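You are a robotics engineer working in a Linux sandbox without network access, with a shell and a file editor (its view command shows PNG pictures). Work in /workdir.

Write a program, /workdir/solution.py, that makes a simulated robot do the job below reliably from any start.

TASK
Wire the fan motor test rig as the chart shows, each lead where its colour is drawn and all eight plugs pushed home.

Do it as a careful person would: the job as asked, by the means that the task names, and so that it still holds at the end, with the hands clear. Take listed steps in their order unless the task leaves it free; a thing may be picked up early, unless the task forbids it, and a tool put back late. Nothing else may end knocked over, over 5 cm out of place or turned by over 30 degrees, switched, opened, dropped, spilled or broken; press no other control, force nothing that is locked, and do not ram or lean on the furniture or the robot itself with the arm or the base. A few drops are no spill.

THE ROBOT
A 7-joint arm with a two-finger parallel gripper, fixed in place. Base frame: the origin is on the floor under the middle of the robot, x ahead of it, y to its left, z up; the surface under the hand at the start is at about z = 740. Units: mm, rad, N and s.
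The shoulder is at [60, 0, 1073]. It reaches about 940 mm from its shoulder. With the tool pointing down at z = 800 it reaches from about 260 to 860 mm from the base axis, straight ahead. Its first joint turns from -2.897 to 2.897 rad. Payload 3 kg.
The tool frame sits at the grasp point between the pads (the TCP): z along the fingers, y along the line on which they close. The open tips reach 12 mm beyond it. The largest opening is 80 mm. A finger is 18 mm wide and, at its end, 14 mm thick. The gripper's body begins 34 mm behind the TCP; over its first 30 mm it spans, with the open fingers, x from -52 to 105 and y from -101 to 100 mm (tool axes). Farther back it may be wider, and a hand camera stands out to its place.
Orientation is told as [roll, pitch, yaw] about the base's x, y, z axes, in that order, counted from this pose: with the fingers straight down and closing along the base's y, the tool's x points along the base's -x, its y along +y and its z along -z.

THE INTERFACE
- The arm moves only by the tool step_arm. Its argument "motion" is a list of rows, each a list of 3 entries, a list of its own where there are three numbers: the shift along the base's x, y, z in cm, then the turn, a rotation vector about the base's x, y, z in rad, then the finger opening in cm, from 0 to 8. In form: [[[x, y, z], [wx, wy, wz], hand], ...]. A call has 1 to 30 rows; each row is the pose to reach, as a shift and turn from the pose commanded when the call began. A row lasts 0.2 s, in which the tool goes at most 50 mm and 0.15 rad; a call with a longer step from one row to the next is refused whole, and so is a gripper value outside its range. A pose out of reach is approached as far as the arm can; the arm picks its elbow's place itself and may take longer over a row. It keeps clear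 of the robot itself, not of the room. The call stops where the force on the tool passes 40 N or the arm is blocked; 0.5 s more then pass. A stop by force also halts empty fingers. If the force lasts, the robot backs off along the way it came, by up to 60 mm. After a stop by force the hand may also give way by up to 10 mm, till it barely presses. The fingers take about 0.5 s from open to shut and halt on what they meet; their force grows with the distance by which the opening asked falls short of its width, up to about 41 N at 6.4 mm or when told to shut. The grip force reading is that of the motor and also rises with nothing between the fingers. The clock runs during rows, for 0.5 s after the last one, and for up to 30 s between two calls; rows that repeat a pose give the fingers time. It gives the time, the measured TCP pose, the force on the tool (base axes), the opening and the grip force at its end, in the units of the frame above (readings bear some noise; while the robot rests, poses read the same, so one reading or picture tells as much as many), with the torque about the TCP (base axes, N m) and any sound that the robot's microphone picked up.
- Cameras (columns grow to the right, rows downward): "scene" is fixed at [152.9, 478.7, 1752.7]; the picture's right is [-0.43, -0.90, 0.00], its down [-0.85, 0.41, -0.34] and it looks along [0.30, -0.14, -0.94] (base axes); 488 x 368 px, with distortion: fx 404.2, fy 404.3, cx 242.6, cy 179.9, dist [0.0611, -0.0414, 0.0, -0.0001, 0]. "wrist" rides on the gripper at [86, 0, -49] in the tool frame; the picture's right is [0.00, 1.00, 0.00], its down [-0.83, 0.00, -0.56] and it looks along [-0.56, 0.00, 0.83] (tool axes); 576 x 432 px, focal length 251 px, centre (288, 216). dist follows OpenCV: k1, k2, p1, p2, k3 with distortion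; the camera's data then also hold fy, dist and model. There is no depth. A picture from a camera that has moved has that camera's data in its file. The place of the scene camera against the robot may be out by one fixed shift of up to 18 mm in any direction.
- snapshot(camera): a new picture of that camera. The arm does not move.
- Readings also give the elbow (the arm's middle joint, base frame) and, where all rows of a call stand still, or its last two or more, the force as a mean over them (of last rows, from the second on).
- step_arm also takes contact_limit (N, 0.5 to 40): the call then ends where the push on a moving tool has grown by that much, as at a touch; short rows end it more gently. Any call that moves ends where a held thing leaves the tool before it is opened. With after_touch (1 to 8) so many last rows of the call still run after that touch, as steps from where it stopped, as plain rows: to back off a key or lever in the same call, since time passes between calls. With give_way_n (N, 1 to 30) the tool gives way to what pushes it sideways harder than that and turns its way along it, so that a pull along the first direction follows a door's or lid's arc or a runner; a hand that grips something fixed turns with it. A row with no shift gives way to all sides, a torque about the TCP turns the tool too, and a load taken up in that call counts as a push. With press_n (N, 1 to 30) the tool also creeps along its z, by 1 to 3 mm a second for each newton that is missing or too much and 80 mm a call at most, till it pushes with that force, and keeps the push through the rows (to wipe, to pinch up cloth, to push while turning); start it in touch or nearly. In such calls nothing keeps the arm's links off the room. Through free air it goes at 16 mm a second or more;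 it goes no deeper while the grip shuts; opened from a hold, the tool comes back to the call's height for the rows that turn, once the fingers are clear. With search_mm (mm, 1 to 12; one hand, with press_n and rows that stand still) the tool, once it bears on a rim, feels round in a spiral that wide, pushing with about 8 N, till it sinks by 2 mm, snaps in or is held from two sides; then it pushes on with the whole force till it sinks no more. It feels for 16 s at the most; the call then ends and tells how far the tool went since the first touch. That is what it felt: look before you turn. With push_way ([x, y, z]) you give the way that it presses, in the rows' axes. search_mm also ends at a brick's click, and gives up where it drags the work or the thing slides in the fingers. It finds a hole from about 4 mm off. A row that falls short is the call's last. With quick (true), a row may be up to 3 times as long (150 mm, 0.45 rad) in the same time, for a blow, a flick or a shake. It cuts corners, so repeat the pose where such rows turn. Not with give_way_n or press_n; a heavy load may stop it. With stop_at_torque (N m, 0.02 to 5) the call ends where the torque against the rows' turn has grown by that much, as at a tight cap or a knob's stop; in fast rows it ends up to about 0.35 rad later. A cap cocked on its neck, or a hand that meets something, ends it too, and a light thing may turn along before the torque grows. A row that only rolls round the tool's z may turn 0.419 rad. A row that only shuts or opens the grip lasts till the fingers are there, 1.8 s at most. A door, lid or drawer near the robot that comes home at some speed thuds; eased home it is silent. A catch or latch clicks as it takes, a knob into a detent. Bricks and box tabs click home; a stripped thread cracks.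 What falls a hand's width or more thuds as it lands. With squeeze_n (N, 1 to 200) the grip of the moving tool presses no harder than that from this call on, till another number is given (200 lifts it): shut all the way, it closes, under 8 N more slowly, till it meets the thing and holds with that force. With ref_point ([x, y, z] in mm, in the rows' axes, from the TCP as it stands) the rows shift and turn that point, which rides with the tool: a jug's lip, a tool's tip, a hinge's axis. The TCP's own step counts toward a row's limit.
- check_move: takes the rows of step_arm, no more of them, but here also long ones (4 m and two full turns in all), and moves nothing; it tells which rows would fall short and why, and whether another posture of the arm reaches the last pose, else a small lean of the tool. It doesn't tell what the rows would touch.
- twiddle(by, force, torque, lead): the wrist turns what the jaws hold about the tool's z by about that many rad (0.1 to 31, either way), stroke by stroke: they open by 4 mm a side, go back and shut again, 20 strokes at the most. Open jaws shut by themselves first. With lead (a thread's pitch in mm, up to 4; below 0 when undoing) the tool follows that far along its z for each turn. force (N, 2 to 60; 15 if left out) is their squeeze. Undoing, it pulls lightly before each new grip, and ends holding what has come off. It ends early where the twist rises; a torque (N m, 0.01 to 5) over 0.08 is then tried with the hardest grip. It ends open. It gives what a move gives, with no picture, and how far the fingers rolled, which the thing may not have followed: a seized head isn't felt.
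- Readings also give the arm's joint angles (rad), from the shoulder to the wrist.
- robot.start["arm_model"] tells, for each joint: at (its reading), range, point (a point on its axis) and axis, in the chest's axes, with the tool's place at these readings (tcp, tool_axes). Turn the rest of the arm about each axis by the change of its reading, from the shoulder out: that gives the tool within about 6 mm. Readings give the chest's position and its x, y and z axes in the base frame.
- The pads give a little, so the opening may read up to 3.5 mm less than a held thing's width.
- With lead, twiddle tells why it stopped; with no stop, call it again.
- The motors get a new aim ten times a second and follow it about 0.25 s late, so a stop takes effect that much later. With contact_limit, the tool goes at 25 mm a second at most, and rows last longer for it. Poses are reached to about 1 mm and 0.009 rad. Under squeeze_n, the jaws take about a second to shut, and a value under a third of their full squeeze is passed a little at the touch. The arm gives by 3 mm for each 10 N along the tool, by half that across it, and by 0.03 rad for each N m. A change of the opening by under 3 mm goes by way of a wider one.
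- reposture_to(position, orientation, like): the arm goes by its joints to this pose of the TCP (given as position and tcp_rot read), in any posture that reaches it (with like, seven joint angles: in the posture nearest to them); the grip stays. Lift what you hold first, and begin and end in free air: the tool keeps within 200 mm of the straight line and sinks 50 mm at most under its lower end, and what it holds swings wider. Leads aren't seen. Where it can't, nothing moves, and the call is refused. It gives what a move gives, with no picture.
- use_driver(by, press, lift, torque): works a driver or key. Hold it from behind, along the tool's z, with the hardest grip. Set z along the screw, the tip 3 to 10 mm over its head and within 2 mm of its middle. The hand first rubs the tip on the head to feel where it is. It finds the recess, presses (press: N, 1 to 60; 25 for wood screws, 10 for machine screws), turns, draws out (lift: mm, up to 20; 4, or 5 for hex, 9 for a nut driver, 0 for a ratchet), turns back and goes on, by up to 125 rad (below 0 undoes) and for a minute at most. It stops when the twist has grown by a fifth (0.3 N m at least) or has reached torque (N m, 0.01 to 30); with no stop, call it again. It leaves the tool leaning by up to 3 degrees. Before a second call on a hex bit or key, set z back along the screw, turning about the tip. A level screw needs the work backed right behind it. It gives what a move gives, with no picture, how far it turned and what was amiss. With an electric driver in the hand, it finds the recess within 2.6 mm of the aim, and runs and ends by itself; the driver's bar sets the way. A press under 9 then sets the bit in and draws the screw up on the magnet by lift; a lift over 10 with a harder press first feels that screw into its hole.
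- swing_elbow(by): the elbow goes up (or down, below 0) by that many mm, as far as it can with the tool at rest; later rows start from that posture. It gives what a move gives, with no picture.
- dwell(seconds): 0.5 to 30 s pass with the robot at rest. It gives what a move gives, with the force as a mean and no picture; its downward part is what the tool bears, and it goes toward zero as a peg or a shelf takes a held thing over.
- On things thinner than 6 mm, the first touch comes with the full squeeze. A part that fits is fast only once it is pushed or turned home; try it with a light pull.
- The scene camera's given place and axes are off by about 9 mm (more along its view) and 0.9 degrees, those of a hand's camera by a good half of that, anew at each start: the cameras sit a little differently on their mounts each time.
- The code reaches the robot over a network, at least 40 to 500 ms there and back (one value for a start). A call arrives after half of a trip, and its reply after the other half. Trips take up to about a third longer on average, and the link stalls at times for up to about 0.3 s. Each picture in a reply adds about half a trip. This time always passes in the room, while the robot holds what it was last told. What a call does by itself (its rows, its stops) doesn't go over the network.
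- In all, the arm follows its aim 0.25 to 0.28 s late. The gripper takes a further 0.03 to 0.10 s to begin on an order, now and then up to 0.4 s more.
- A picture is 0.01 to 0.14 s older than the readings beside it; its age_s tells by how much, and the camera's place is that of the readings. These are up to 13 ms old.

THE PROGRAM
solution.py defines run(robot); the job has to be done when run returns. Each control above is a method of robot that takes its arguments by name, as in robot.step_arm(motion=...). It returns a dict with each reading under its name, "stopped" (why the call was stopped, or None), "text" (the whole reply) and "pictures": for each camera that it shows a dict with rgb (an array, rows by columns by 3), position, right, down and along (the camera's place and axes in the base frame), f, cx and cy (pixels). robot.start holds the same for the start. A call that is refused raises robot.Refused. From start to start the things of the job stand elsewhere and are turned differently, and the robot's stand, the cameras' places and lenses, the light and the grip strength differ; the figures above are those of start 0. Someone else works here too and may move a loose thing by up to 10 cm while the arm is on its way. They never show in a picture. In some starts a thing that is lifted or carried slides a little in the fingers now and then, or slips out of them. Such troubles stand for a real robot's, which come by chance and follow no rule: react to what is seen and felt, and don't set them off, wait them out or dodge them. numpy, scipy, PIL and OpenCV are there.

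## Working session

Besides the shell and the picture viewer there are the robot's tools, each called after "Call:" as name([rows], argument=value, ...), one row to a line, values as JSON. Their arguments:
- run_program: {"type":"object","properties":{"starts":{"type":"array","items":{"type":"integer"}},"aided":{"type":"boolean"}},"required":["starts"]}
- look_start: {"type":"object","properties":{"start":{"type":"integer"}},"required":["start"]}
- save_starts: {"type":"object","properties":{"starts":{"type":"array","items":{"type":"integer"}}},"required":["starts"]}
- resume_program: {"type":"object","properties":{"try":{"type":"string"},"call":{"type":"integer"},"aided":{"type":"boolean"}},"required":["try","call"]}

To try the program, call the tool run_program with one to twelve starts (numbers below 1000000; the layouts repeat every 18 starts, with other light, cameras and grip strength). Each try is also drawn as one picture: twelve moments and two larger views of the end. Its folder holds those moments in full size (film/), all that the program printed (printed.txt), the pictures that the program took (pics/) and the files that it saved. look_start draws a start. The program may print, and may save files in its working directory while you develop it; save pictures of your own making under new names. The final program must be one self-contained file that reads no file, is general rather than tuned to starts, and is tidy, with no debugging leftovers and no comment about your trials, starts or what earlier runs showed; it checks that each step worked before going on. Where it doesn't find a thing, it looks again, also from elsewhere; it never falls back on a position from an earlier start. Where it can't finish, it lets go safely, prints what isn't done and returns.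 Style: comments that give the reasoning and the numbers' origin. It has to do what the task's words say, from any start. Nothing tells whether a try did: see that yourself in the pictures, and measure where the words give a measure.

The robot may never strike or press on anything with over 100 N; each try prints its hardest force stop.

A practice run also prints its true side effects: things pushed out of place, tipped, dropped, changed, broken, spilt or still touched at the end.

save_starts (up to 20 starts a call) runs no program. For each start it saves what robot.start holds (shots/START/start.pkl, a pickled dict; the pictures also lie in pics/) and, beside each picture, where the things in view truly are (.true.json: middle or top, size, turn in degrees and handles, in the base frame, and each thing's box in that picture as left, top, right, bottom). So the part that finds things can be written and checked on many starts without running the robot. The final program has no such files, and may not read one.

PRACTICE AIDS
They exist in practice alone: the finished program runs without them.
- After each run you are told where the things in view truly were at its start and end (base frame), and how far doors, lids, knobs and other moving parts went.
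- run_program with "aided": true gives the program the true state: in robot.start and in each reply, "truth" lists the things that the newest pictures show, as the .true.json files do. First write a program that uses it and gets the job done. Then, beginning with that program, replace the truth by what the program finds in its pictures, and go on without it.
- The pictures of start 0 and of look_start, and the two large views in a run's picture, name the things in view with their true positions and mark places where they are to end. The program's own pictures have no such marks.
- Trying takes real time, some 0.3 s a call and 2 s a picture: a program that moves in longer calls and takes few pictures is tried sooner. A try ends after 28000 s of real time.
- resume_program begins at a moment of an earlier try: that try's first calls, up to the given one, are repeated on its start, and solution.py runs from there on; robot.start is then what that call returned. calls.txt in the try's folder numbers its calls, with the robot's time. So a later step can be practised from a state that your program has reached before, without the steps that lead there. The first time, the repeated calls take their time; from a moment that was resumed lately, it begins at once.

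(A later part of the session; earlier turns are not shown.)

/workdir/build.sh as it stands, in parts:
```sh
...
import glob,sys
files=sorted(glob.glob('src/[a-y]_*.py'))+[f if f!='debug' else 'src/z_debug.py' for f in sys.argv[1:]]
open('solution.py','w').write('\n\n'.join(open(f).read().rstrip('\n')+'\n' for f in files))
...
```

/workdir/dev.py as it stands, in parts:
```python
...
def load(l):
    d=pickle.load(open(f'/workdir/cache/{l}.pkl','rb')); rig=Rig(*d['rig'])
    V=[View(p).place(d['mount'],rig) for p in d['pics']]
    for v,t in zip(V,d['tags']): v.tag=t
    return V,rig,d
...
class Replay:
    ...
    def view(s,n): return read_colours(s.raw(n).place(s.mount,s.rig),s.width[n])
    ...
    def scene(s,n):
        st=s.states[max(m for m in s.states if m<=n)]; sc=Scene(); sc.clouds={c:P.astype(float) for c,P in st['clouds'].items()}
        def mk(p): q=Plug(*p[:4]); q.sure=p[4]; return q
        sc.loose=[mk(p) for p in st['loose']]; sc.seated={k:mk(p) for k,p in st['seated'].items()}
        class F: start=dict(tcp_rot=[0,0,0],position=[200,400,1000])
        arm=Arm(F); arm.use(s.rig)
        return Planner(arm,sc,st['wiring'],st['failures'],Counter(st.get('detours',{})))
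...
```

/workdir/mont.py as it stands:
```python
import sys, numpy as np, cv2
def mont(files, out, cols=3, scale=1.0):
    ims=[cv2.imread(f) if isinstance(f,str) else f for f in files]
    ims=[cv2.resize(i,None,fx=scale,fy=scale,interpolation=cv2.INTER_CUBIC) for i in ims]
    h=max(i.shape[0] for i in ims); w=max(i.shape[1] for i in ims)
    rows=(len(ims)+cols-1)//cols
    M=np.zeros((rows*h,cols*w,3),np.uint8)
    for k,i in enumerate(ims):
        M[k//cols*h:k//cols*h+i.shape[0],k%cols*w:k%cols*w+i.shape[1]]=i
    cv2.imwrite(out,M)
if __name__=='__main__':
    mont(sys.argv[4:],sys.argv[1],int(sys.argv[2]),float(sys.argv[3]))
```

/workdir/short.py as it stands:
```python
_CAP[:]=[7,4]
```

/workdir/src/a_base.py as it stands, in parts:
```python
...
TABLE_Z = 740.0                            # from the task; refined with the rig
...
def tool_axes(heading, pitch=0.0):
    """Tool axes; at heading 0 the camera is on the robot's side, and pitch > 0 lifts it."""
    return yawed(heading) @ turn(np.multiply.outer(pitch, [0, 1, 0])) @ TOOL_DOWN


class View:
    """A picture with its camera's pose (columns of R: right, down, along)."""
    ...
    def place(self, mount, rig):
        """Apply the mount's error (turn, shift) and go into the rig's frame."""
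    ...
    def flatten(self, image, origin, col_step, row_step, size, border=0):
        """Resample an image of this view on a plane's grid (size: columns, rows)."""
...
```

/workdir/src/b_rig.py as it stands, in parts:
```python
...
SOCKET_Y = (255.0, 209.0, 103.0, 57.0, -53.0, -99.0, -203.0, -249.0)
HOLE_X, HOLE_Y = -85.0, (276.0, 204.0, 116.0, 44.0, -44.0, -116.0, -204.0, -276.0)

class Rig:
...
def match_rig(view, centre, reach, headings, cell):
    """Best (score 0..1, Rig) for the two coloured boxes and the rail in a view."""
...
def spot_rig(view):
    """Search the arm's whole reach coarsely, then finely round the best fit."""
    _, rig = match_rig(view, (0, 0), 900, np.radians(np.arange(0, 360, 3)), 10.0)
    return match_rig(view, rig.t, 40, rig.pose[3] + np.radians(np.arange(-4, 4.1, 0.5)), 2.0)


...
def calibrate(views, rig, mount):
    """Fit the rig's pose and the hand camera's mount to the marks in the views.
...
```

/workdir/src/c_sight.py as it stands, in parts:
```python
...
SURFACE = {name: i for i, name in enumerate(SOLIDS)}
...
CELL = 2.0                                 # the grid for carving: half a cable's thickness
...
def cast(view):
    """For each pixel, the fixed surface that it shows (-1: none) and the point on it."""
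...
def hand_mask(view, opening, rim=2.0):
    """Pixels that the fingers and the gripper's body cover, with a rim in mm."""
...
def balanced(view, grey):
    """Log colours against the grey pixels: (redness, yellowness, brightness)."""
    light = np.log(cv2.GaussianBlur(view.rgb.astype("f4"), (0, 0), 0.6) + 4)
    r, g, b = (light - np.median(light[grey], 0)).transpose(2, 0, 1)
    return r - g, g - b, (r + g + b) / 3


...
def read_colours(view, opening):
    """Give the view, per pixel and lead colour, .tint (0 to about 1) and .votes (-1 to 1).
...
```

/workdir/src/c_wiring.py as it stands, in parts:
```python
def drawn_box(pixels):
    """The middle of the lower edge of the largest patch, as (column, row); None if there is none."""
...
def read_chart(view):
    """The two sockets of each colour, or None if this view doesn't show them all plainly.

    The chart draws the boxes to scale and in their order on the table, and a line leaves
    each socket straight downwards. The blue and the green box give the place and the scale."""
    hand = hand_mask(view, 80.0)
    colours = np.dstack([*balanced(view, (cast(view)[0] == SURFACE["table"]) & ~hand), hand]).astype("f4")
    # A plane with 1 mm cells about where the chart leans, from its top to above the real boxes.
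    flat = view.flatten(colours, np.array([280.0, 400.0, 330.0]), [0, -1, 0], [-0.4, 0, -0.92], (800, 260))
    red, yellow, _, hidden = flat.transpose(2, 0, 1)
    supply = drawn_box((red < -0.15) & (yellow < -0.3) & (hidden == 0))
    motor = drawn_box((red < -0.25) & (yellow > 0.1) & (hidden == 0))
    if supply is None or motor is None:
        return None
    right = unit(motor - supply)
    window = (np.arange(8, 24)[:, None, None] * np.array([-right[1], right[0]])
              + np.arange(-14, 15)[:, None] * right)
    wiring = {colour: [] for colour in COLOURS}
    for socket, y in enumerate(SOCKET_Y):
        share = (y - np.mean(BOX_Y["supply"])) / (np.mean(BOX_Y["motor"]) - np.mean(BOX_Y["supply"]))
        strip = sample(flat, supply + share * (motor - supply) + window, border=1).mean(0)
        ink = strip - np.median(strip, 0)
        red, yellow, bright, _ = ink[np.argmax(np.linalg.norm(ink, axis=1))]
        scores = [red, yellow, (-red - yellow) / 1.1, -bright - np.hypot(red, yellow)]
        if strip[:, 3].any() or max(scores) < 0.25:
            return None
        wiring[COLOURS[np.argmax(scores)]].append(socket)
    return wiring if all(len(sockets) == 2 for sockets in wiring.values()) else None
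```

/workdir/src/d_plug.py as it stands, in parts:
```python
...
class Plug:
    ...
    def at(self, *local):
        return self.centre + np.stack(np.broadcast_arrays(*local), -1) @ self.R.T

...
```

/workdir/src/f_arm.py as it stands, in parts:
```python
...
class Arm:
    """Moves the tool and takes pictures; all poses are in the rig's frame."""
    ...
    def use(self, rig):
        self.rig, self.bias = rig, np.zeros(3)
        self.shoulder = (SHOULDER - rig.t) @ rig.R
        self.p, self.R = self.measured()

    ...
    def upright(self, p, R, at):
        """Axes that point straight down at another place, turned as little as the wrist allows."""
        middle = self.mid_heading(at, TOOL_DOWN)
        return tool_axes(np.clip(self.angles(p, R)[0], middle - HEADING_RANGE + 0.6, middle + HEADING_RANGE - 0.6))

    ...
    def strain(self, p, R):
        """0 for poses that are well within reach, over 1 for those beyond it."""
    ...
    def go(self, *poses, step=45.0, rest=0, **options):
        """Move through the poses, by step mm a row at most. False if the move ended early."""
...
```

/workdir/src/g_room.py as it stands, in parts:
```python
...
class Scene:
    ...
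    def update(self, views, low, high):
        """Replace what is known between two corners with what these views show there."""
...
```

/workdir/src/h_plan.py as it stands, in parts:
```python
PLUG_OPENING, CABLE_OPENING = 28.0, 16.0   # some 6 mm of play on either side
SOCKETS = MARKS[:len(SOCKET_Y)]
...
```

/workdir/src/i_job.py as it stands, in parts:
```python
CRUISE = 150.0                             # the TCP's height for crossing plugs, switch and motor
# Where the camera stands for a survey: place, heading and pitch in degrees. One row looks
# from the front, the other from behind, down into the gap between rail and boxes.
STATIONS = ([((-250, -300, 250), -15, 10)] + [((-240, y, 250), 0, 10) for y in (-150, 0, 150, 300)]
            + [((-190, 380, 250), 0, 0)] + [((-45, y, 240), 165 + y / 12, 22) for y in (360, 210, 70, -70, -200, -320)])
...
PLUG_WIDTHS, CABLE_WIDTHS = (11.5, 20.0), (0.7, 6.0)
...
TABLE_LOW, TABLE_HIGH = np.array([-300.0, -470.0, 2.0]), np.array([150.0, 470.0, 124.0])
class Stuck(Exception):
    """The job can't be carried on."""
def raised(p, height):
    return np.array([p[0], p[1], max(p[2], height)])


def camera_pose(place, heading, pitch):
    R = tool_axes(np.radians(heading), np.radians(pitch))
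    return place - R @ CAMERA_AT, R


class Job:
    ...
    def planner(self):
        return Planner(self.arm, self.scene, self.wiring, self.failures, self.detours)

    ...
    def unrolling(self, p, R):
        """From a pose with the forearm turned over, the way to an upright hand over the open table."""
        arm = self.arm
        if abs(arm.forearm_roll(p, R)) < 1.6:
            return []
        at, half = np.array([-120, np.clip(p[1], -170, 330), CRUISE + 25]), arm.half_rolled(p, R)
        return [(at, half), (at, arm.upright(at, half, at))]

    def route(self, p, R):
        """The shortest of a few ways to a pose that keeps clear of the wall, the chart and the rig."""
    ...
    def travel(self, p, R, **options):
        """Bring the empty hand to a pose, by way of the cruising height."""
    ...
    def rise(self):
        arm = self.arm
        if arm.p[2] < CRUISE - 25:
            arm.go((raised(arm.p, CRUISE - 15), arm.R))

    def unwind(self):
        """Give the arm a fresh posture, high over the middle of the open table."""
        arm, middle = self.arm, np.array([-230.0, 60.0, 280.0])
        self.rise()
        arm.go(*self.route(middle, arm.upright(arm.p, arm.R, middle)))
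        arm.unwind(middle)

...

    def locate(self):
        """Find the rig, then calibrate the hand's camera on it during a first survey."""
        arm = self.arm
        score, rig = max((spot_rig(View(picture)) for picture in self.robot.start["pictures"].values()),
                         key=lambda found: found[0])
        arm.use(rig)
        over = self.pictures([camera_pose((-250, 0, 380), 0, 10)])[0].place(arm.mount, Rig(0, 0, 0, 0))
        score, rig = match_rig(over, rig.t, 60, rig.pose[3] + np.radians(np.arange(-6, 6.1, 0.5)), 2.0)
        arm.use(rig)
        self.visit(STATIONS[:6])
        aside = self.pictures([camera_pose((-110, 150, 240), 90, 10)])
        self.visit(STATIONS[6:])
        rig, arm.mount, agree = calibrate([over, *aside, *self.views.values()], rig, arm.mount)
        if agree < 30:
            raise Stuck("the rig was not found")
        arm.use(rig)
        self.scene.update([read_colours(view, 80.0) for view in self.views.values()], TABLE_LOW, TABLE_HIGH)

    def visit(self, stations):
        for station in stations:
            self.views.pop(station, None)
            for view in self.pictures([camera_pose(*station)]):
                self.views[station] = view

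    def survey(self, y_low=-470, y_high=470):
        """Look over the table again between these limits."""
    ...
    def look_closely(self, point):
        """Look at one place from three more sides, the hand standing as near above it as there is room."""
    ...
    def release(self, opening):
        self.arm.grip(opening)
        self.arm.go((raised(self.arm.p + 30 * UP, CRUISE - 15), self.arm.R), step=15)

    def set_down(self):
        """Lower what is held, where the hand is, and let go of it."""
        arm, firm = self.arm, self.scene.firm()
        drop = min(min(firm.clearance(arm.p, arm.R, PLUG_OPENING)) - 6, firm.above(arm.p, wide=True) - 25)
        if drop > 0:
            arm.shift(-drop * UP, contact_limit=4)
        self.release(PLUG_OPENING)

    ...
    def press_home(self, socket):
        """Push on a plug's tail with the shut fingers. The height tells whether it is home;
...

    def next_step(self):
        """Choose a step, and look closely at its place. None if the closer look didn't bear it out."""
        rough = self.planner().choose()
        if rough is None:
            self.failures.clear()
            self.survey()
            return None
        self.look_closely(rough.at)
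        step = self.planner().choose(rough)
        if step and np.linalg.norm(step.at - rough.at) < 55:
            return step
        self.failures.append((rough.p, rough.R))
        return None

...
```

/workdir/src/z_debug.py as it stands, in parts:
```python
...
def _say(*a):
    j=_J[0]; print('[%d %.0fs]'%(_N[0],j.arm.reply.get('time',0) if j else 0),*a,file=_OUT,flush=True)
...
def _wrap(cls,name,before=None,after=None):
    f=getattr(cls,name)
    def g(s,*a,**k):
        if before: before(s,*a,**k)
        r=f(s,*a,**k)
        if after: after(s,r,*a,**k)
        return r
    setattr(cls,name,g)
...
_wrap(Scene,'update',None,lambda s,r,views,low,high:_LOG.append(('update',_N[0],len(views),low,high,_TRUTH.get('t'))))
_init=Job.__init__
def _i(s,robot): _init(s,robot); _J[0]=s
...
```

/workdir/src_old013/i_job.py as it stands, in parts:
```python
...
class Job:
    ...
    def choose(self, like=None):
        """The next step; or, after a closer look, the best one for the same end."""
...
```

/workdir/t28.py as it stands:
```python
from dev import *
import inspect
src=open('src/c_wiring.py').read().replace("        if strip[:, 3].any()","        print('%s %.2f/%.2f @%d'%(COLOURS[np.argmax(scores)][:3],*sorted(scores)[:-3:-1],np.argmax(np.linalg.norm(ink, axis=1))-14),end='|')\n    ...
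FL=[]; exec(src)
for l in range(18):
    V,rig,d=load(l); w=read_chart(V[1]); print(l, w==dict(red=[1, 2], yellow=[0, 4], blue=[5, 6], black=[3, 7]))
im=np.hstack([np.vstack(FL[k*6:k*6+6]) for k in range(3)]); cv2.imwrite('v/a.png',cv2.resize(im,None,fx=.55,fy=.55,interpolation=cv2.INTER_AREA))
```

View /workdir/v/a.png

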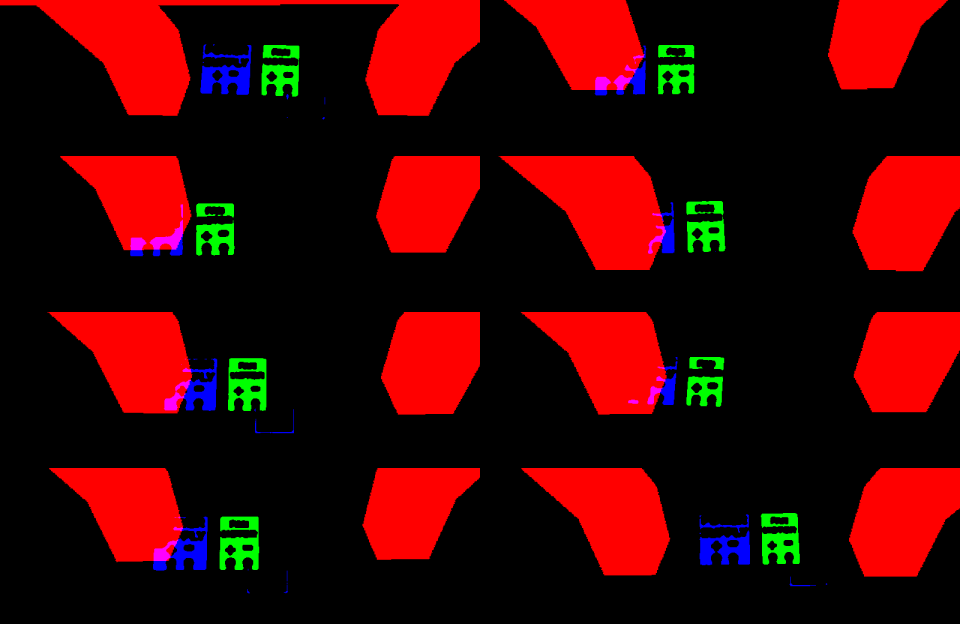

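```bash
cd /workdir && cat > t29.py <<'E'
from dev import *
rows=[]
for l in range(18):
    V,rig,d=load(l); view=V[1]
    hand = hand_mask(view, 80.0)
    colours = np.dstack([*balanced(view, (cast(view)[0] == SURFACE["table"]) & ~hand), hand]).astype("f4")
    flat = view.flatten(colours, np.array([280.0, 400.0, 330.0]), [0, -1, 0], [-0.4, 0, -0.92], (800, 260))
    red, yellow, br, hidden = flat.transpose(2, 0, 1)
    m=drawn_box((red < -0.25) & (yellow > 0.1)).astype(int)
    class F: start=dict(tcp_rot=[0,0,0],position=[200,400,1000])
    arm=Arm(F); arm.use(rig)
    f=lambda dx:np.median(flat[m[1]-16:m[1]-6,m[0]+dx-3:m[0]+dx+3,:2].reshape(-1,2),0)
    print(l,m,'green',f(-28),'blue',f(-75),'grey',f(-168),'strain',[round(float(arm.strain(*camera_pose(np.array(q),0,pt))),2) for q,pt in (((-200,0,420),-20),((-200,100,420),-20),((-200,-100,420),-20),((-170,0,400),-25))])
E
python t29.py
```

```text
0 [501 163] green [-0.37  0.23] blue [-0.09 -0.17] grey [-0.01 -0.05] strain [0.0, 0.0, 0.0, 0.0]
1 [466 156] green [-0.34  0.16] blue [-0.06 -0.13] grey [ 0.02 -0.02] strain [0.0, 0.0, 0.0, 0.0]
2 [358 163] green [-0.34  0.19] blue [-0.13 -0.22] grey [-0.05 -0.08] strain [0.0, 0.0, 0.0, 0.0]
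3 [465 164] green [-0.38  0.21] blue [-0.08 -0.15] grey [-0.02 -0.06] strain [0.0, 0.0, 0.0, 0.0]
4 [411 162] green [-0.37  0.16] blue [-0.06 -0.13] grey [-0.03 -0.07] strain [0.0, 0.0, 0.0, 0.0]
5 [435 152] green [-0.31  0.19] blue [-0.06 -0.07] grey [-0.02 -0.05] strain [0.0, 0.0, 0.0, 0.0]
6 [520 156] green [-0.31  0.21] blue [-0.06 -0.09] grey [-0.03 -0.05] strain [0.0, 0.0, 0.0, 0.0]
7 [536 163] green [-0.39  0.23] blue [-0.07 -0.14] grey [-0.04 -0.06] strain [0.0, 0.0, 0.0, 0.0]
8 [519 152] green [-0.32  0.26] blue [-0.04 -0.04] grey [-0.01 -0.05] strain [0.0, 0.0, 0.0, 0.0]
9 [398 168] green [-0.35  0.18] blue [-0.17 -0.3 ] grey [-0.05 -0.11] strain [0.0, 0.0, 0.0, 0.0]
10 [488 154] green [-0.31  0.21] blue [-0.05 -0.12] grey [-0.01 -0.05] strain [0.0, 0.0, 0.0, 0.0]
11 [326 154] green [-0.32  0.22] blue [-0.05 -0.13] grey [-0.02 -0.03] strain [0.0, 0.0, 0.0, 0.0]
12 [377 157] green [-0.34  0.18] blue [-0.16 -0.29] grey [-0.01  0.  ] strain [0.0, 0.0, 0.0, 0.0]
13 [373 153] green [-0.27  0.14] blue [-0.04 -0.09] grey [-0.02 -0.05] strain [0.0, 0.0, 0.0, 0.0]
14 [446 165] green [-0.37  0.19] blue [-0.12 -0.23] grey [-0.03 -0.1 ] strain [0.0, 0.0, 0.0, 0.0]
15 [511 157] green [-0.36  0.2 ] blue [-0.06 -0.12] grey [-0.03 -0.06] strain [0.0, 0.0, 0.0, 0.0]
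16 [522 166] green [-0.41  0.25] blue [-0.08 -0.19] grey [-0.03 -0.08] strain [0.0, 0.0, 0.0, 0.0]
17 [501 159] green [-0.37  0.29] blue [-0.06 -0.1 ] grey [-0.01 -0.03] strain [0.0, 0.0, 0.0, 0.0]
```

```bash
cd /workdir && cat > t30.py <<'E'
from dev import *
for l in list(range(20))+[36]:
    s=pickle.load(open(f'shots/{l}/start.pkl','rb'))
    r={k:spot_rig(View(p)) for k,p in s['pictures'].items()}
    print(l,{k:round(v[0],2) for k,v in r.items()},int(np.linalg.norm(r['scene'][1].t-r['wrist'][1].t)),end=' | ')
E
python t30.py; grep -h "real" runs/017_*/printed.txt | head
```

```text
0 {'scene': 0.67, 'wrist': 0.56} 16 | 1 {'scene': 0.51, 'wrist': 0.33} 14 | 2 {'scene': 0.57, 'wrist': 0.38} 17 | 3 {'scene': 0.53, 'wrist': 0.54} 29 | 4 {'scene': 0.49, 'wrist': 0.48} 7 | 5 {'scene': 0.59, 'wrist': 0.63} 12 | 6 {'scene': 0.47, 'wrist': 0.51} 20 | 7 {'scene': 0.5, 'wrist': 0.58} 44 | 8 {'scene': 0.67, 'wrist': 0.61} 22 | 9 {'scene': 0.37, 'wrist': 0.45} 34 | 10 {'scene': 0.54, 'wrist': 0.39} 23 | 11 {'scene': 0.52, 'wrist': 0.64} 3 | 12 {'scene': 0.6, 'wrist': 0.63} 36 | 13 {'scene': 0.48, 'wrist': 0.48} 10 | 14 {'scene': 0.56, 'wrist': 0.51} 41 | 15 {'scene': 0.44, 'wrist': 0.33} 46 | 16 {'scene': 0.56, 'wrist': 0.38} 26 | 17 {'scene': 0.5, 'wrist': 0.52} 2 | 18 {'scene': 0.65, 'wrist': 0.57} 18 | 19 {'scene': 0.52, 'wrist': 0.23} 45 | 36 {'scene': 0.54, 'wrist': 0.29} 24 | seated 3 Fred Cred Fbla Fred Fbla Cred Cbla | calls 336 sim 651 real 880
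seated 2 Cyel Cbla Cred | calls 182 sim 338 real 465
seated 2 Cyel Cred Fyel Cyel!193 Fblu Fbla!266 Fred!305 | calls 323 sim 669 real 873
seated 4 Cyel Cyel!90 Cblu Cblu Fbla Cbla Cyel!328 | calls 353 sim 658 real 815
seated 2 Cyel Cred | calls 128 sim 238 real 322
seated 4 Cyel!41 Cyel Cred Cred Fyel Cyel!262 Cyel | calls 336 sim 670 real 838
```

```bash
cd /workdir && python - <<'E'
s=open('src/c_wiring.py').read()
s=s.replace("supply = drawn_box((red < -0.15) & (yellow < -0.3) & (hidden == 0))","supply = drawn_box((red + yellow < -0.38) & (yellow < -0.2) & (hidden == 0))")
s=s.replace("max(scores) < 0.25","max(scores) < 0.18")
open('src/c_wiring.py','w').write(s)

s=open('src/i_job.py').read()
a=s.index("    def locate(self):"); b=s.index("    def visit(self")
s=s[:a]+'''    def spot(self):
        """Spot the rig in the first pictures, or else in new ones with the hand lifted and turned."""
        arm, pictures = self.arm, self.robot.start["pictures"]
        for heading in (0.8, -0.8, 1.6, None):
            score, rig = max((spot_rig(View(picture)) for picture in pictures.values()), key=lambda found: found[0])
            if score > 0.25:
                return rig
            if heading is None:
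                raise Stuck("the rig was not found")
            arm.go((raised(arm.p, TABLE_Z + 400), tool_axes(heading)), rest=2)
            pictures = {name: self.robot.snapshot(camera=name)["pictures"][name] for name in ("scene", "wrist")}

    def locate(self):
        """Find the rig, then calibrate the hand's camera on it during a first survey."""
        arm = self.arm
        arm.use(self.spot())
        for y in (0, 80, -80):
            above = self.pictures([camera_pose((-250, y, 380), 0, 10)])
            for view in above:
                headings = arm.rig.pose[3] + np.radians(np.arange(-6, 6.1, 0.5))
                arm.use(match_rig(view.place(arm.mount, Rig(0, 0, 0, 0)), arm.rig.t, 60, headings, 2.0)[1])
            self.visit(STATIONS[:6])
            aside = self.pictures([camera_pose((-110, 150, 240), 90, 10)])
            self.visit(STATIONS[6:])
            rig, mount, agree = calibrate([*above, *aside, *self.views.values()], arm.rig, arm.mount)
            # These views show some 100 marks; a fit to the wrong place agrees with a handful.
            if agree > 50:
                arm.mount = mount
                arm.use(rig)
                return self.scene.update([read_colours(view, 80.0) for view in self.views.values()], TABLE_LOW, TABLE_HIGH)
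        raise Stuck("the rig's sockets were not made out")

    def read_wiring(self):
        """Read the chart from high enough for the fingers to be out of the way."""
        for (x, z, pitch), y in product([(-200, 430, -20), (-150, 390, -28)], (40, 140, -60)):
            for view in self.pictures([camera_pose((x, y, z), 0, pitch)]):
                self.wiring = read_chart(view) or {}
                if self.wiring:
                    return
        raise Stuck("the chart could not be read")

'''+s[b:]
a=s.index("    def next_step(self):")
s=s[:a]+'''    def survey_lead(self, colour, *more):
        """Survey the stretch of the table where a lead was last seen, and these y as well."""
        ys = np.r_[self.scene.clouds[colour][:, 1], more]
        self.survey(CELL * (ys.min() // CELL) - 100, CELL * (ys.max() // CELL) + 100)

    def next_step(self):
        """Choose a step, and look closely at its place. None if the closer look didn't bear it out."""
        rough = self.planner().choose()
        if rough is None:
            self.failures.clear()
            self.survey()
            return None
        self.look_closely(rough.at)
        if not (np.linalg.norm(self.scene.clouds[rough.colour] - rough.at, axis=1) < 10).any():
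            self.survey_lead(rough.colour, rough.at[1])
        else:
            step = self.planner().choose(rough)
            if step and np.linalg.norm(step.at - rough.at) < 55:
                return step
        self.failures.append((rough.p, rough.R))
        return None

    def all_home(self):
        """Once all plugs are in, press each again: later work may have tugged at it."""
        if len(self.scene.seated) == len(SOCKETS) and not all([self.press_home(k) for k in range(len(SOCKETS))]):
            self.survey()
        return len(self.scene.seated) == len(SOCKETS)

    def work(self):
        self.locate()
        self.read_wiring()
        for _ in range(80):
            if self.all_home():
                return
            step = self.next_step()
            if step is None:
                continue
            done = getattr(self, step.kind)(step)
            if not done or step.kind != "connect":
                self.failures.append((step.p, step.R))
            self.detours[step.colour] = 0 if done and step.kind == "connect" else self.detours[step.colour] + 1
            if not self.arm.opening:
                self.release(PLUG_OPENING)
            y = self.arm.p[1]
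            self.rise()
            self.arm.go(*self.unrolling(self.arm.p, self.arm.R))
            if self.arm.wound:
                self.unwind()
            self.survey_lead(step.colour, y)
        raise Stuck("the attempts are used up")

    def finish(self):
        """Let go of whatever is held, and take the hand away from the rig."""
        if not self.arm.opening and self.arm.width > CABLE_WIDTHS[0]:
            self.set_down()
        if self.views:
            self.arm.opening = PLUG_OPENING
            self.travel(PARK, tool_axes(0))


def run(robot):
    job = Job(robot)
    try:
        job.work()
        print("All eight plugs are home:", {colour: [SOCKET_NAMES[k] for k in pair] for colour, pair in job.wiring.items()})
    except (Stuck, robot.Refused) as reason:
        print(f"Not done, because {reason}. No plug is home in:",
              ", ".join(name for k, name in enumerate(SOCKET_NAMES) if k not in job.scene.seated))
    finally:
        job.finish()
'''
s=s.replace("middle = self.arm, np.array([-230.0, 60.0, 280.0])","middle = self.arm, PARK").replace('''        arm, middle = self.arm, PARK
        self.rise()
        arm.go(*self.route(middle, arm.upright(arm.p, arm.R, middle)))
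        arm.unwind(middle)''','''        arm = self.arm
        self.rise()
        arm.go(*self.route(PARK, arm.upright(arm.p, arm.R, PARK)))
        arm.unwind(PARK)''').replace("Give the arm a fresh posture, high over the middle of the open table.","Give the arm a fresh posture, away from the rig.")
s=s.replace("# Where the camera stands for a survey","PARK = np.array([-230.0, 60.0, 280.0])     # high over the middle of the open table\n# Where the camera stands for a survey")
open('src/i_job.py','w').write(s)
s=open('src/b_rig.py').read()
s=s.replace("HOLE_X, HOLE_Y =",'SOCKET_NAMES = ("switch OUT", "switch IN", "supply +", "supply -", "motor +", "motor -", "ammeter +", "ammeter -")\nHOLE_X, HOLE_Y =')
open('src/b_rig.py','w').write(s)
s=open('src/z_debug.py').read()
s=s.replace("_init=Job.__init__","_wrap(Job,'read_wiring',None,lambda s,r:_say('wiring',s.wiring))\n_cal=calibrate\ndef calibrate(*a):\n    r=_cal(*a); _say('agree',r[2]); return r\n_init=Job.__init__")
open('src/z_debug.py','w').write(s)
E
echo "_CAP[:]=[32,12]" > short.py; ./build.sh debug short.py; python t28.py | grep -c True
```

```text
1906 solution.py
10
```

Call:
run_program(starts=[0,2,3,5,7,9,10,13], aided=true)

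```text
start 0: the program ran to its end; ended at 2817 s after 1519 calls; force stops 2, the hardest at 47 N; side effects: none; picture: runs/018_start0/film.png
truly, at the start (base frame, mm): red test lead middle [305.0, 566.0, 760.0]; red plug middle [276.0, 709.0, 747.0], turned -123.0 degrees; red plug middle [395.0, 572.0, 747.0], turned -53.0 degrees; yellow test lead middle [353.0, 519.0, 755.0]; yellow plug middle [278.0, 662.0, 748.0], turned -51.0 degrees; yellow plug middle [446.0, 522.0, 747.0], turned 28.0 degrees; blue test lead middle [774.0, 255.0, 783.0]; blue plug middle [821.0, 161.0, 747.0], turned -85.0 degrees; blue plug middle [714.0, 253.0, 747.0], turned -134.0 degrees; black test lead middle [562.0, 412.0, 783.0]; black plug middle [612.0, 368.0, 747.0], turned 79.0 degrees; black plug middle [550.0, 442.0, 766.0], turned 144.0 degrees
truly, at the end (base frame, mm): red test lead middle [479.0, 543.0, 818.0]; red plug middle [426.0, 611.0, 800.0], turned -4.0 degrees; red plug middle [504.0, 537.0, 800.0], turned 38.0 degrees; yellow test lead middle [493.0, 475.0, 795.0]; yellow plug middle [397.0, 645.0, 800.0], turned 40.0 degrees; yellow plug middle [613.0, 426.0, 800.0], turned 11.0 degrees; blue test lead middle [635.0, 302.0, 791.0]; blue plug middle [716.0, 321.0, 800.0], turned -31.0 degrees; blue plug middle [649.0, 398.0, 800.0], turned 90.0 degrees; black test lead middle [634.0, 369.0, 799.0]; black plug middle [535.0, 504.0, 800.0], turned 17.0 degrees; black plug middle [746.0, 293.0, 800.0], turned -105.0 degrees
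All eight plugs are home: {'red': ['switch IN', 'supply +'], 'yellow': ['switch OUT', 'motor +'], 'blue': ['motor -', 'ammeter +'], 'black': ['supply -', 'ammeter -']}
seated 8 Fred Cred Fred!135 Lyel Cyel Fbla Lbla Cbla Fblu Cblu Fyel!503 Cyel Lyel Cyel Fblu Fblu Fbla Fblu Cblu Fred!934 Cred!986 Cred Fbla Fbla Fbla!1170 Fbla!1214 Fbla!1260 Lbla!1298 Fbla Lbla Cbla | calls 1519 sim 2816 real 2623

start 2: the program ran to its end; ended at 1648 s after 730 calls; force stops 0; side effects: none; picture: runs/018_start2/film.png
truly, at the start (base frame, mm): red test lead middle [385.0, 439.0, 772.0]; red plug middle [443.0, 504.0, 771.0], turned -153.0 degrees; red plug middle [379.0, 509.0, 769.0], turned 75.0 degrees; yellow test lead middle [503.0, 278.0, 754.0]; yellow plug middle [429.0, 416.0, 770.0], turned -45.0 degrees; yellow plug middle [685.0, 219.0, 747.0], turned -156.0 degrees; blue test lead middle [726.0, 67.0, 749.0]; blue plug middle [796.0, 92.0, 747.0], turned 17.0 degrees; blue plug middle [840.0, 65.0, 754.0], turned -163.0 degrees; black test lead middle [637.0, 186.0, 757.0]; black plug middle [657.0, 267.0, 748.0], turned -120.0 degrees; black plug middle [768.0, 125.0, 747.0], turned -177.0 degrees
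truly, at the end (base frame, mm): red test lead middle [452.0, 437.0, 778.0]; red plug middle [497.0, 472.0, 800.0], turned -116.0 degrees; red plug middle [426.0, 541.0, 800.0], turned -7.0 degrees; yellow test lead middle [431.0, 448.0, 785.0]; yellow plug middle [607.0, 360.0, 800.0], turned -86.0 degrees; yellow plug middle [396.0, 574.0, 800.0], turned 23.0 degrees; blue test lead middle [707.0, 273.0, 796.0]; blue plug middle [648.0, 325.0, 800.0], turned 50.0 degrees; blue plug middle [715.0, 250.0, 803.0], turned -39.0 degrees; black test lead middle [592.0, 342.0, 796.0]; black plug middle [530.0, 440.0, 803.0], turned -117.0 degrees; black plug middle [746.0, 221.0, 800.0], turned -84.0 degrees
All eight plugs are home: {'red': ['switch IN', 'supply +'], 'yellow': ['switch OUT', 'motor +'], 'blue': ['motor -', 'ammeter +'], 'black': ['supply -', 'ammeter -']}
seated 8 Cred Cyel Fred Cred Fblu Cbla Lblu Cblu Cblu Fyel!464 Cyel Fbla!562 Fbla Cbla | calls 730 sim 1647 real 1387

start 3: the program ran to its end; ended at 2706 s after 1461 calls; force stops 0; side effects: none; picture: runs/018_start3/film.png
truly, at the start (base frame, mm): red test lead middle [325.0, 463.0, 762.0]; red plug middle [476.0, 431.0, 747.0], turned 26.0 degrees; red plug middle [244.0, 557.0, 748.0], turned 167.0 degrees; yellow test lead middle [487.0, 358.0, 768.0]; yellow plug middle [546.0, 346.0, 773.0], turned 107.0 degrees; yellow plug middle [527.0, 371.0, 764.0], turned 113.0 degrees; blue test lead middle [718.0, 93.0, 747.0]; blue plug middle [780.0, 61.0, 748.0], turned 97.0 degrees; blue plug middle [800.0, 92.0, 749.0], turned 53.0 degrees; black test lead middle [662.0, 179.0, 761.0]; black plug middle [705.0, 67.0, 753.0], turned -131.0 degrees; black plug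 middle [593.0, 302.0, 747.0], turned -144.0 degrees
truly, at the end (base frame, mm): red test lead middle [454.0, 433.0, 787.0]; red plug middle [498.0, 472.0, 800.0], turned -124.0 degrees; red plug middle [428.0, 541.0, 800.0], turned 24.0 degrees; yellow test lead middle [455.0, 479.0, 817.0]; yellow plug middle [611.0, 364.0, 800.0], turned -176.0 degrees; yellow plug middle [394.0, 573.0, 800.0], turned -7.0 degrees; blue test lead middle [620.0, 265.0, 824.0]; blue plug middle [714.0, 256.0, 800.0], turned -127.0 degrees; blue plug middle [643.0, 323.0, 801.0], turned -10.0 degrees; black test lead middle [483.0, 409.0, 783.0]; black plug middle [530.0, 440.0, 800.0], turned -123.0 degrees; black plug middle [439.0, 302.0, 747.0], turned 19.0 degrees
Not done, because cap. No plug is home in: ammeter -
seated 7 Cred Cyel Fbla Cblu Lbla Lbla Fblu Fred Fyel Lyel Lyel Cyel Fred Cred Fblu Lbla Lbla Lbla Fblu Fblu Cblu!935 Cblu!990 Cblu!1024 Fbla Fbla Lbla Lblu Lblu Cblu Lbla Lbla Cbla | calls 1461 sim 2705 real 2486

start 5: the program ran to its end; ended at 2812 s after 1365 calls; force stops 0; side effects: none; picture: runs/018_start5/film.png
truly, at the start (base frame, mm): red test lead middle [249.0, 591.0, 747.0]; red plug middle [226.0, 674.0, 747.0], turned 102.0 degrees; red plug middle [233.0, 714.0, 747.0], turned -67.0 degrees; yellow test lead middle [444.0, 574.0, 784.0]; yellow plug middle [347.0, 681.0, 747.0], turned -76.0 degrees; yellow plug middle [565.0, 442.0, 766.0], turned 117.0 degrees; blue test lead middle [613.0, 277.0, 759.0]; blue plug middle [680.0, 356.0, 750.0], turned -65.0 degrees; blue plug middle [699.0, 271.0, 752.0], turned -155.0 degrees; black test lead middle [819.0, 91.0, 776.0]; black plug middle [843.0, 155.0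, 747.0], turned 170.0 degrees; black plug middle [788.0, 161.0, 747.0], turned -26.0 degrees
truly, at the end (base frame, mm): red test lead middle [481.0, 489.0, 785.0]; red plug middle [504.0, 537.0, 800.0], turned 32.0 degrees; red plug middle [429.0, 612.0, 800.0], turned 39.0 degrees; yellow test lead middle [488.0, 581.0, 805.0]; yellow plug middle [394.0, 644.0, 800.0], turned -4.0 degrees; yellow plug middle [613.0, 435.0, 800.0], turned 163.0 degrees; blue test lead middle [590.0, 342.0, 780.0]; blue plug middle [681.0, 356.0, 750.0], turned -65.0 degrees; blue plug middle [641.0, 401.0, 800.0], turned -130.0 degrees; black test lead middle [634.0, 374.0, 796.0]; black plug middle [533.0, 504.0, 800.0], turned -9.0 degrees; black plug middle [752.0, 288.0, 801.0], turned 20.0 degrees
Not done, because cap. No plug is home in: ammeter +
seated 7 Cyel!48 Cyel Cred Cred Fblu Cblu Fblu!323 Lbla Lbla Fblu!477 Fyel Cyel Fblu!612 Fblu Cblu Fblu!738 Fblu!773 Fbla Lbla Fbla Cbla Cbla!1000 Lbla Fbla!1081 Lbla Cbla!1189 Cbla Fblu!1274 Fblu!1309 Fblu!1346 | calls 1365 sim 2812 real 2387

start 7: the program ran to its end; ended at 2428 s after 1215 calls; force stops 0; side effects: none; picture: runs/018_start7/film.png
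truly, at the start (base frame, mm): red test lead middle [377.0, 583.0, 773.0]; red plug middle [273.0, 699.0, 747.0], turned 80.0 degrees; red plug middle [373.0, 602.0, 747.0], turned -138.0 degrees; yellow test lead middle [345.0, 523.0, 754.0]; yellow plug middle [494.0, 483.0, 766.0], turned 7.0 degrees; yellow plug middle [198.0, 631.0, 747.0], turned -124.0 degrees; blue test lead middle [628.0, 165.0, 748.0]; blue plug middle [713.0, 181.0, 747.0], turned 86.0 degrees; blue plug middle [671.0, 245.0, 770.0], turned -45.0 degrees; black test lead middle [556.0, 322.0, 774.0]; black plug middle [569.0, 409.0, 747.0], turned 25.0 degrees; black plug middle [702.0, 273.0, 748.0], turned -147.0 degrees
truly, at the end (base frame, mm): red test lead middle [464.0, 637.0, 812.0]; red plug middle [388.0, 655.0, 804.0], turned -146.0 degrees; red plug middle [462.0, 574.0, 800.0], turned -60.0 degrees; yellow test lead middle [420.0, 534.0, 781.0]; yellow plug middle [572.0, 467.0, 800.0], turned -111.0 degrees; yellow plug middle [363.0, 682.0, 800.0], turned 64.0 degrees; blue test lead middle [614.0, 327.0, 784.0]; blue plug middle [685.0, 356.0, 800.0], turned 40.0 degrees; blue plug middle [606.0, 430.0, 800.0], turned -44.0 degrees; black test lead middle [595.0, 395.0, 803.0]; black plug middle [499.0, 539.0, 800.0], turned 11.0 degrees; black plug middle [711.0, 328.0, 804.0], turned -104.0 degrees
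All eight plugs are home: {'red': ['switch IN', 'supply +'], 'yellow': ['switch OUT', 'motor +'], 'blue': ['motor -', 'ammeter +'], 'black': ['supply -', 'ammeter -']}
seated 8 Cblu Cyel Fblu Cblu Fbla Fyel Cyel Fred Cred!426 Cred!460 Cred!495 Fbla Cbla Cred Fbla Cbla!763 Lbla Cbla!878 Fbla Cbla Fred!1036 Cred!1066 Fred Cred | calls 1215 sim 2427 real 2196

start 9: the program ran to its end; ended at 2808 s after 1472 calls; force stops 0; side effects: none; picture: runs/018_start9/film.png
truly, at the start (base frame, mm): red test lead middle [218.0, 652.0, 759.0]; red plug middle [248.0, 719.0, 747.0], turned -17.0 degrees; red plug middle [298.0, 725.0, 748.0], turned -159.0 degrees; yellow test lead middle [417.0, 430.0, 761.0]; yellow plug middle [352.0, 542.0, 766.0], turned 117.0 degrees; yellow plug middle [444.0, 460.0, 747.0], turned 57.0 degrees; blue test lead middle [617.0, 372.0, 791.0]; blue plug middle [647.0, 238.0, 770.0], turned 95.0 degrees; blue plug middle [497.0, 399.0, 751.0], turned 113.0 degrees; black test lead middle [444.0, 347.0, 754.0]; black plug middle [378.0, 523.0, 749.0], turned -103.0 degrees; black plug middle [550.0, 329.0, 770.0], turned 20.0 degrees
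truly, at the end (base frame, mm): red test lead middle [353.0, 582.0, 799.0]; red plug middle [427.0, 538.0, 800.0], turned -46.0 degrees; red plug middle [353.0, 619.0, 800.0], turned -143.0 degrees; yellow test lead middle [408.0, 468.0, 787.0]; yellow plug middle [324.0, 644.0, 800.0], turned 4.0 degrees; yellow plug middle [545.0, 429.0, 800.0], turned 75.0 degrees; blue test lead middle [473.0, 350.0, 770.0]; blue plug middle [643.0, 326.0, 800.0], turned -106.0 degrees; blue plug middle [436.0, 284.0, 766.0], turned -6.0 degrees; black test lead middle [583.0, 385.0, 811.0]; black plug middle [682.0, 296.0, 800.0], turned 155.0 degrees; black plug middle [463.0, 504.0, 800.0], turned 0.0 degrees
Not done, because cap. No plug is home in: motor -
seated 7 Cblu Cyel Fbla Cbla Fred Cred Fbla Fyel!378 Fyel!421 Fred!460 Fblu Cbla Lblu!594 Lyel Fred Cred Lyel Lblu!819 Lyel Lblu Lyel Lblu Lblu Lblu Lyel Lyel Lblu Lblu Lblu Lyel Cyel Lblu | calls 1472 sim 2807 real 2528

start 10: the program ran to its end; ended at 3431 s after 1809 calls; force stops 3, the hardest at 59 N; side effects: none; picture: runs/018_start10/film.png
truly, at the start (base frame, mm): red test lead middle [558.0, -47.0, 768.0]; red plug middle [542.0, -55.0, 771.0], turned 23.0 degrees; red plug middle [591.0, -184.0, 747.0], turned 61.0 degrees; yellow test lead middle [575.0, -251.0, 764.0]; yellow plug middle [585.0, -403.0, 747.0], turned -3.0 degrees; yellow plug middle [582.0, -128.0, 769.0], turned 82.0 degrees; blue test lead middle [496.0, -372.0, 755.0]; blue plug middle [588.0, -215.0, 766.0], turned 78.0 degrees; blue plug middle [502.0, -524.0, 747.0], turned 173.0 degrees; black test lead middle [525.0, -257.0, 763.0]; black plug middle [577.0, -336.0, 770.0], turned 74.0 degrees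; black plug middle [548.0, -291.0, 770.0], turned -90.0 degrees
truly, at the end (base frame, mm): red test lead middle [580.0, -8.0, 795.0]; red plug middle [639.0, 38.0, 800.0], turned 153.0 degrees; red plug middle [638.0, -76.0, 800.0], turned 13.0 degrees; yellow test lead middle [626.0, -113.0, 835.0]; yellow plug middle [639.0, 76.0, 801.0], turned 26.0 degrees; yellow plug middle [634.0, -232.0, 803.0], turned -37.0 degrees; blue test lead middle [613.0, -298.0, 819.0]; blue plug middle [640.0, -277.0, 800.0], turned 43.0 degrees; blue plug middle [638.0, -382.0, 800.0], turned 17.0 degrees; black test lead middle [630.0, -357.0, 820.0]; black plug middle [586.0, -237.0, 753.0], turned -151.0 degrees; black plug middle [639.0, -428.0, 800.0], turned 31.0 degrees
Not done, because cap. No plug is home in: supply -
seated 7 Cblu Cyel Cred Lblu Cblu Fbla Cbla!358 Fred Cred Fbla Cbla!534 Cbla Fyel!638 Fyel Cyel Cyel Lyel Cyel Lyel Cyel Fbla!1207 Fbla!1244 Fbla!1282 Fbla Cbla!1414 Cbla Fbla!1555 Fbla!1588 Fbla!1630 Fbla!1703 Fbla!1787 | calls 1808 sim 3430 real 3392

start 13: the program ran to its end; ended at 2894 s after 1326 calls; force stops 1, the hardest at 40 N; side effects: none; picture: runs/018_start13/film.png
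truly, at the start (base frame, mm): red test lead middle [344.0, 555.0, 754.0]; red plug middle [392.0, 665.0, 747.0], turned 87.0 degrees; red plug middle [450.0, 535.0, 766.0], turned -134.0 degrees; yellow test lead middle [430.0, 382.0, 755.0]; yellow plug middle [494.0, 484.0, 749.0], turned -131.0 degrees; yellow plug middle [515.0, 401.0, 770.0], turned -45.0 degrees; blue test lead middle [719.0, 126.0, 759.0]; blue plug middle [790.0, 114.0, 747.0], turned 139.0 degrees; blue plug middle [687.0, 285.0, 750.0], turned -131.0 degrees; black test lead middle [620.0, 284.0, 763.0]; black plug middle [591.0, 391.0, 754.0], turned 121.0 degrees; black plug middle [703.0, 321.0, 766.0], turned -94.0 degrees
truly, at the end (base frame, mm): red test lead middle [443.0, 478.0, 771.0]; red plug middle [465.0, 577.0, 800.0], turned 42.0 degrees; red plug middle [532.0, 505.0, 800.0], turned -84.0 degrees; yellow test lead middle [494.0, 440.0, 779.0]; yellow plug middle [429.0, 608.0, 800.0], turned -1.0 degrees; yellow plug middle [645.0, 392.0, 800.0], turned -34.0 degrees; blue test lead middle [694.0, 311.0, 805.0]; blue plug middle [757.0, 287.0, 800.0], turned 65.0 degrees; blue plug middle [684.0, 361.0, 800.0], turned 64.0 degrees; black test lead middle [690.0, 384.0, 821.0]; black plug middle [565.0, 473.0, 800.0], turned -95.0 degrees; black plug middle [789.0, 253.0, 800.0], turned 45.0 degrees
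All eight plugs are home: {'red': ['switch IN', 'supply +'], 'yellow': ['switch OUT', 'motor +'], 'blue': ['motor -', 'ammeter +'], 'black': ['supply -', 'ammeter -']}
seated 8 Cyel Cred Fyel Cyel Fblu Fblu Cblu Cblu!397 Lblu Cblu Fbla Fbla Fred Cred Fbla Fbla Cbla!814 Lbla Cbla!923 Cbla!988 Cbla Fbla Fbla Fbla Fbla Cbla!1217 Cbla | calls 1326 sim 2893 real 2900
```

```bash
cd /workdir
for s in 0 2 7 13; do echo == $s; grep -h "agree\|wiring" runs/018_start$s/log.txt | cut -c1-30 | tr '\n' ' '; echo; grep -h "HOME" runs/018_start$s/log.txt | sed 's/ [0-9]*s\]/]/; s/ *HOME//' | tr '\n' ' '; echo; done; echo; grep -h "STEP connect\| P[0-9]\|HOME\|snap" runs/018_start2/log.txt | cut -c1-110 | sed 's/ err.*//' | tail -48
```

```text
== 0
[28 34s] agree 118 [31 57s] wiring {'red': [1, 2] 
[592] 4 False -9.3 F0 [1483] 0 True -1.3 F13 [1488] 1 True -1.8 F13 [1493] 2 True -1.3 F17 [1498] 3 True -2.2 F15 [1503] 4 True -1.4 F15 [1508] 5 True -1.2 F15 [1513] 6 True -1.2 F15 [1518] 7 True -2.0 F14 
== 2
[28 43s] agree 97 [31 65s] wiring {'red': [1, 2] 
[429] 6 True 1.0 F18 [664] 3 True 1.2 F19 [692] 0 True 0.1 F21 [697] 1 True -0.3 F17 [702] 2 True -0.3 F19 [707] 3 True 1.1 F19 [713] 4 True 0.0 F17 [718] 5 True -0.7 F15 [723] 6 True 1.6 F17 [729] 7 True -0.7 F15 
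== 7
[28 40s] agree 109 [31 61s] wiring {'red': [1, 2] 
[878] 7 False 5.5 F22 [993] 7 True 2.9 F18 [1178] 0 True -0.2 F14 [1183] 1 True 1.9 F16 [1189] 2 True -0.4 F17 [1194] 3 True -0.5 F19 [1199] 4 True -0.3 F17 [1204] 5 True -0.5 F11 [1209] 6 True -0.7 F14 [1214] 7 True 1.8 F16 
== 13
[28 39s] agree 100 [31 60s] wiring {'red': [1, 2] 
[1289] 0 True -0.5 F15 [1294] 1 True -0.6 F20 [1299] 2 True -1.3 F16 [1304] 3 True -0.0 F17 [1309] 4 True -0.6 F15 [1314] 5 True 1.3 F17 [1320] 6 True -2.5 F14 [1325] 7 True -0.3 F15 

[37 79s] STEP connect red c-0.7 at[-60 221  39] h28 t10 a0 q0.72 s2.6 sock1
[55 116s]   P15 z82.9 F0 snap [ -1   0 -16]
[56 119s]   P1 z83.0 F2  
[82 166s] STEP connect yellow c-0.9 at[-85 116  40] h2 t14 a15 q0.76 s3.0 sock4
[100 208s]   P15 z81.1 F0 snap [  0  -1 -16]
[101 211s]   P1 z81.1 F1  
[176 374s] STEP connect red c2.0 at[-144   80   12] h124 t5 a-68 q0.79 s1.8 sock2
[197 428s]   P15 z81.7 F1 snap [ 0  0 -6]
[198 431s]   P1 z81.7 F2  
[260 564s] STEP connect black c2.9 at[ -59 -337    7] h46 t13 a-76 q0.58 s1.8 sock7
[280 628s]   P15 z82.9 F0 snap [ 1  1 -6]
[281 630s]   P1 z83.0 F0  
[350 775s] STEP connect blue c2.8 at[-168 -166    7] h128 t13 a-76 q0.72 s1.9 sock5
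[371 829s]   P15 z82.6 F0 snap [ 0  0 -6]
[372 832s]   P1 z82.6 F3  
[399 886s] STEP connect blue c1.7 at[-144 -289    9] h-6 t24 a-68 q0.71 s1.1 sock6
[418 940s]   P15 z85.8 F0  [ -2   0 -11]
[419 942s]   P28 z80.3 F26  
[420 945s]   P1 z80.6 F0  
[428 962s]    stop:  snap F [-4.7, -1.0, 18.3] w 0.1
[429 967s]   HOME 6 True 1.0 F18
[496 1116s] STEP connect yellow c2.5 at[-159   72    9] h155 t14 a-76 q0.78 s1.8 sock0
[516 1172s]   P15 z82.9 F1 snap [ -3  -1 -17]
[517 1175s]   P1 z82.9 F2  
[633 1431s] STEP connect black c2.5 at[-153 -166   15] h84 t36 a55 q0.59 s1.7 sock3
[653 1490s]   P15 z87.9 F1  [ -2  -2 -11]
[654 1493s]   P28 z83.4 F27  
[655 1496s]   P1 z83.5 F0  
[663 1511s]    stop:  snap F [-4.2, -2.1, 19.8] w 0.0
[664 1516s]   HOME 3 True 1.2 F19
[692 1573s]   HOME 0 True 0.1 F21
[697 1583s]   HOME 1 True -0.3 F17
[702 1593s]   HOME 2 True -0.3 F19
[707 1602s]   HOME 3 True 1.1 F19
[713 1614s]   HOME 4 True 0.0 F17
[718 1624s]   HOME 5 True -0.7 F15
[723 1634s]   HOME 6 True 1.6 F17
[729 1644s]   HOME 7 True -0.7 F15
[730 1648s] {'step_arm': [478, 979.8079762458801], 'snapshot': [222, 221.572434425354], 'check_move': [23, 9.3
```

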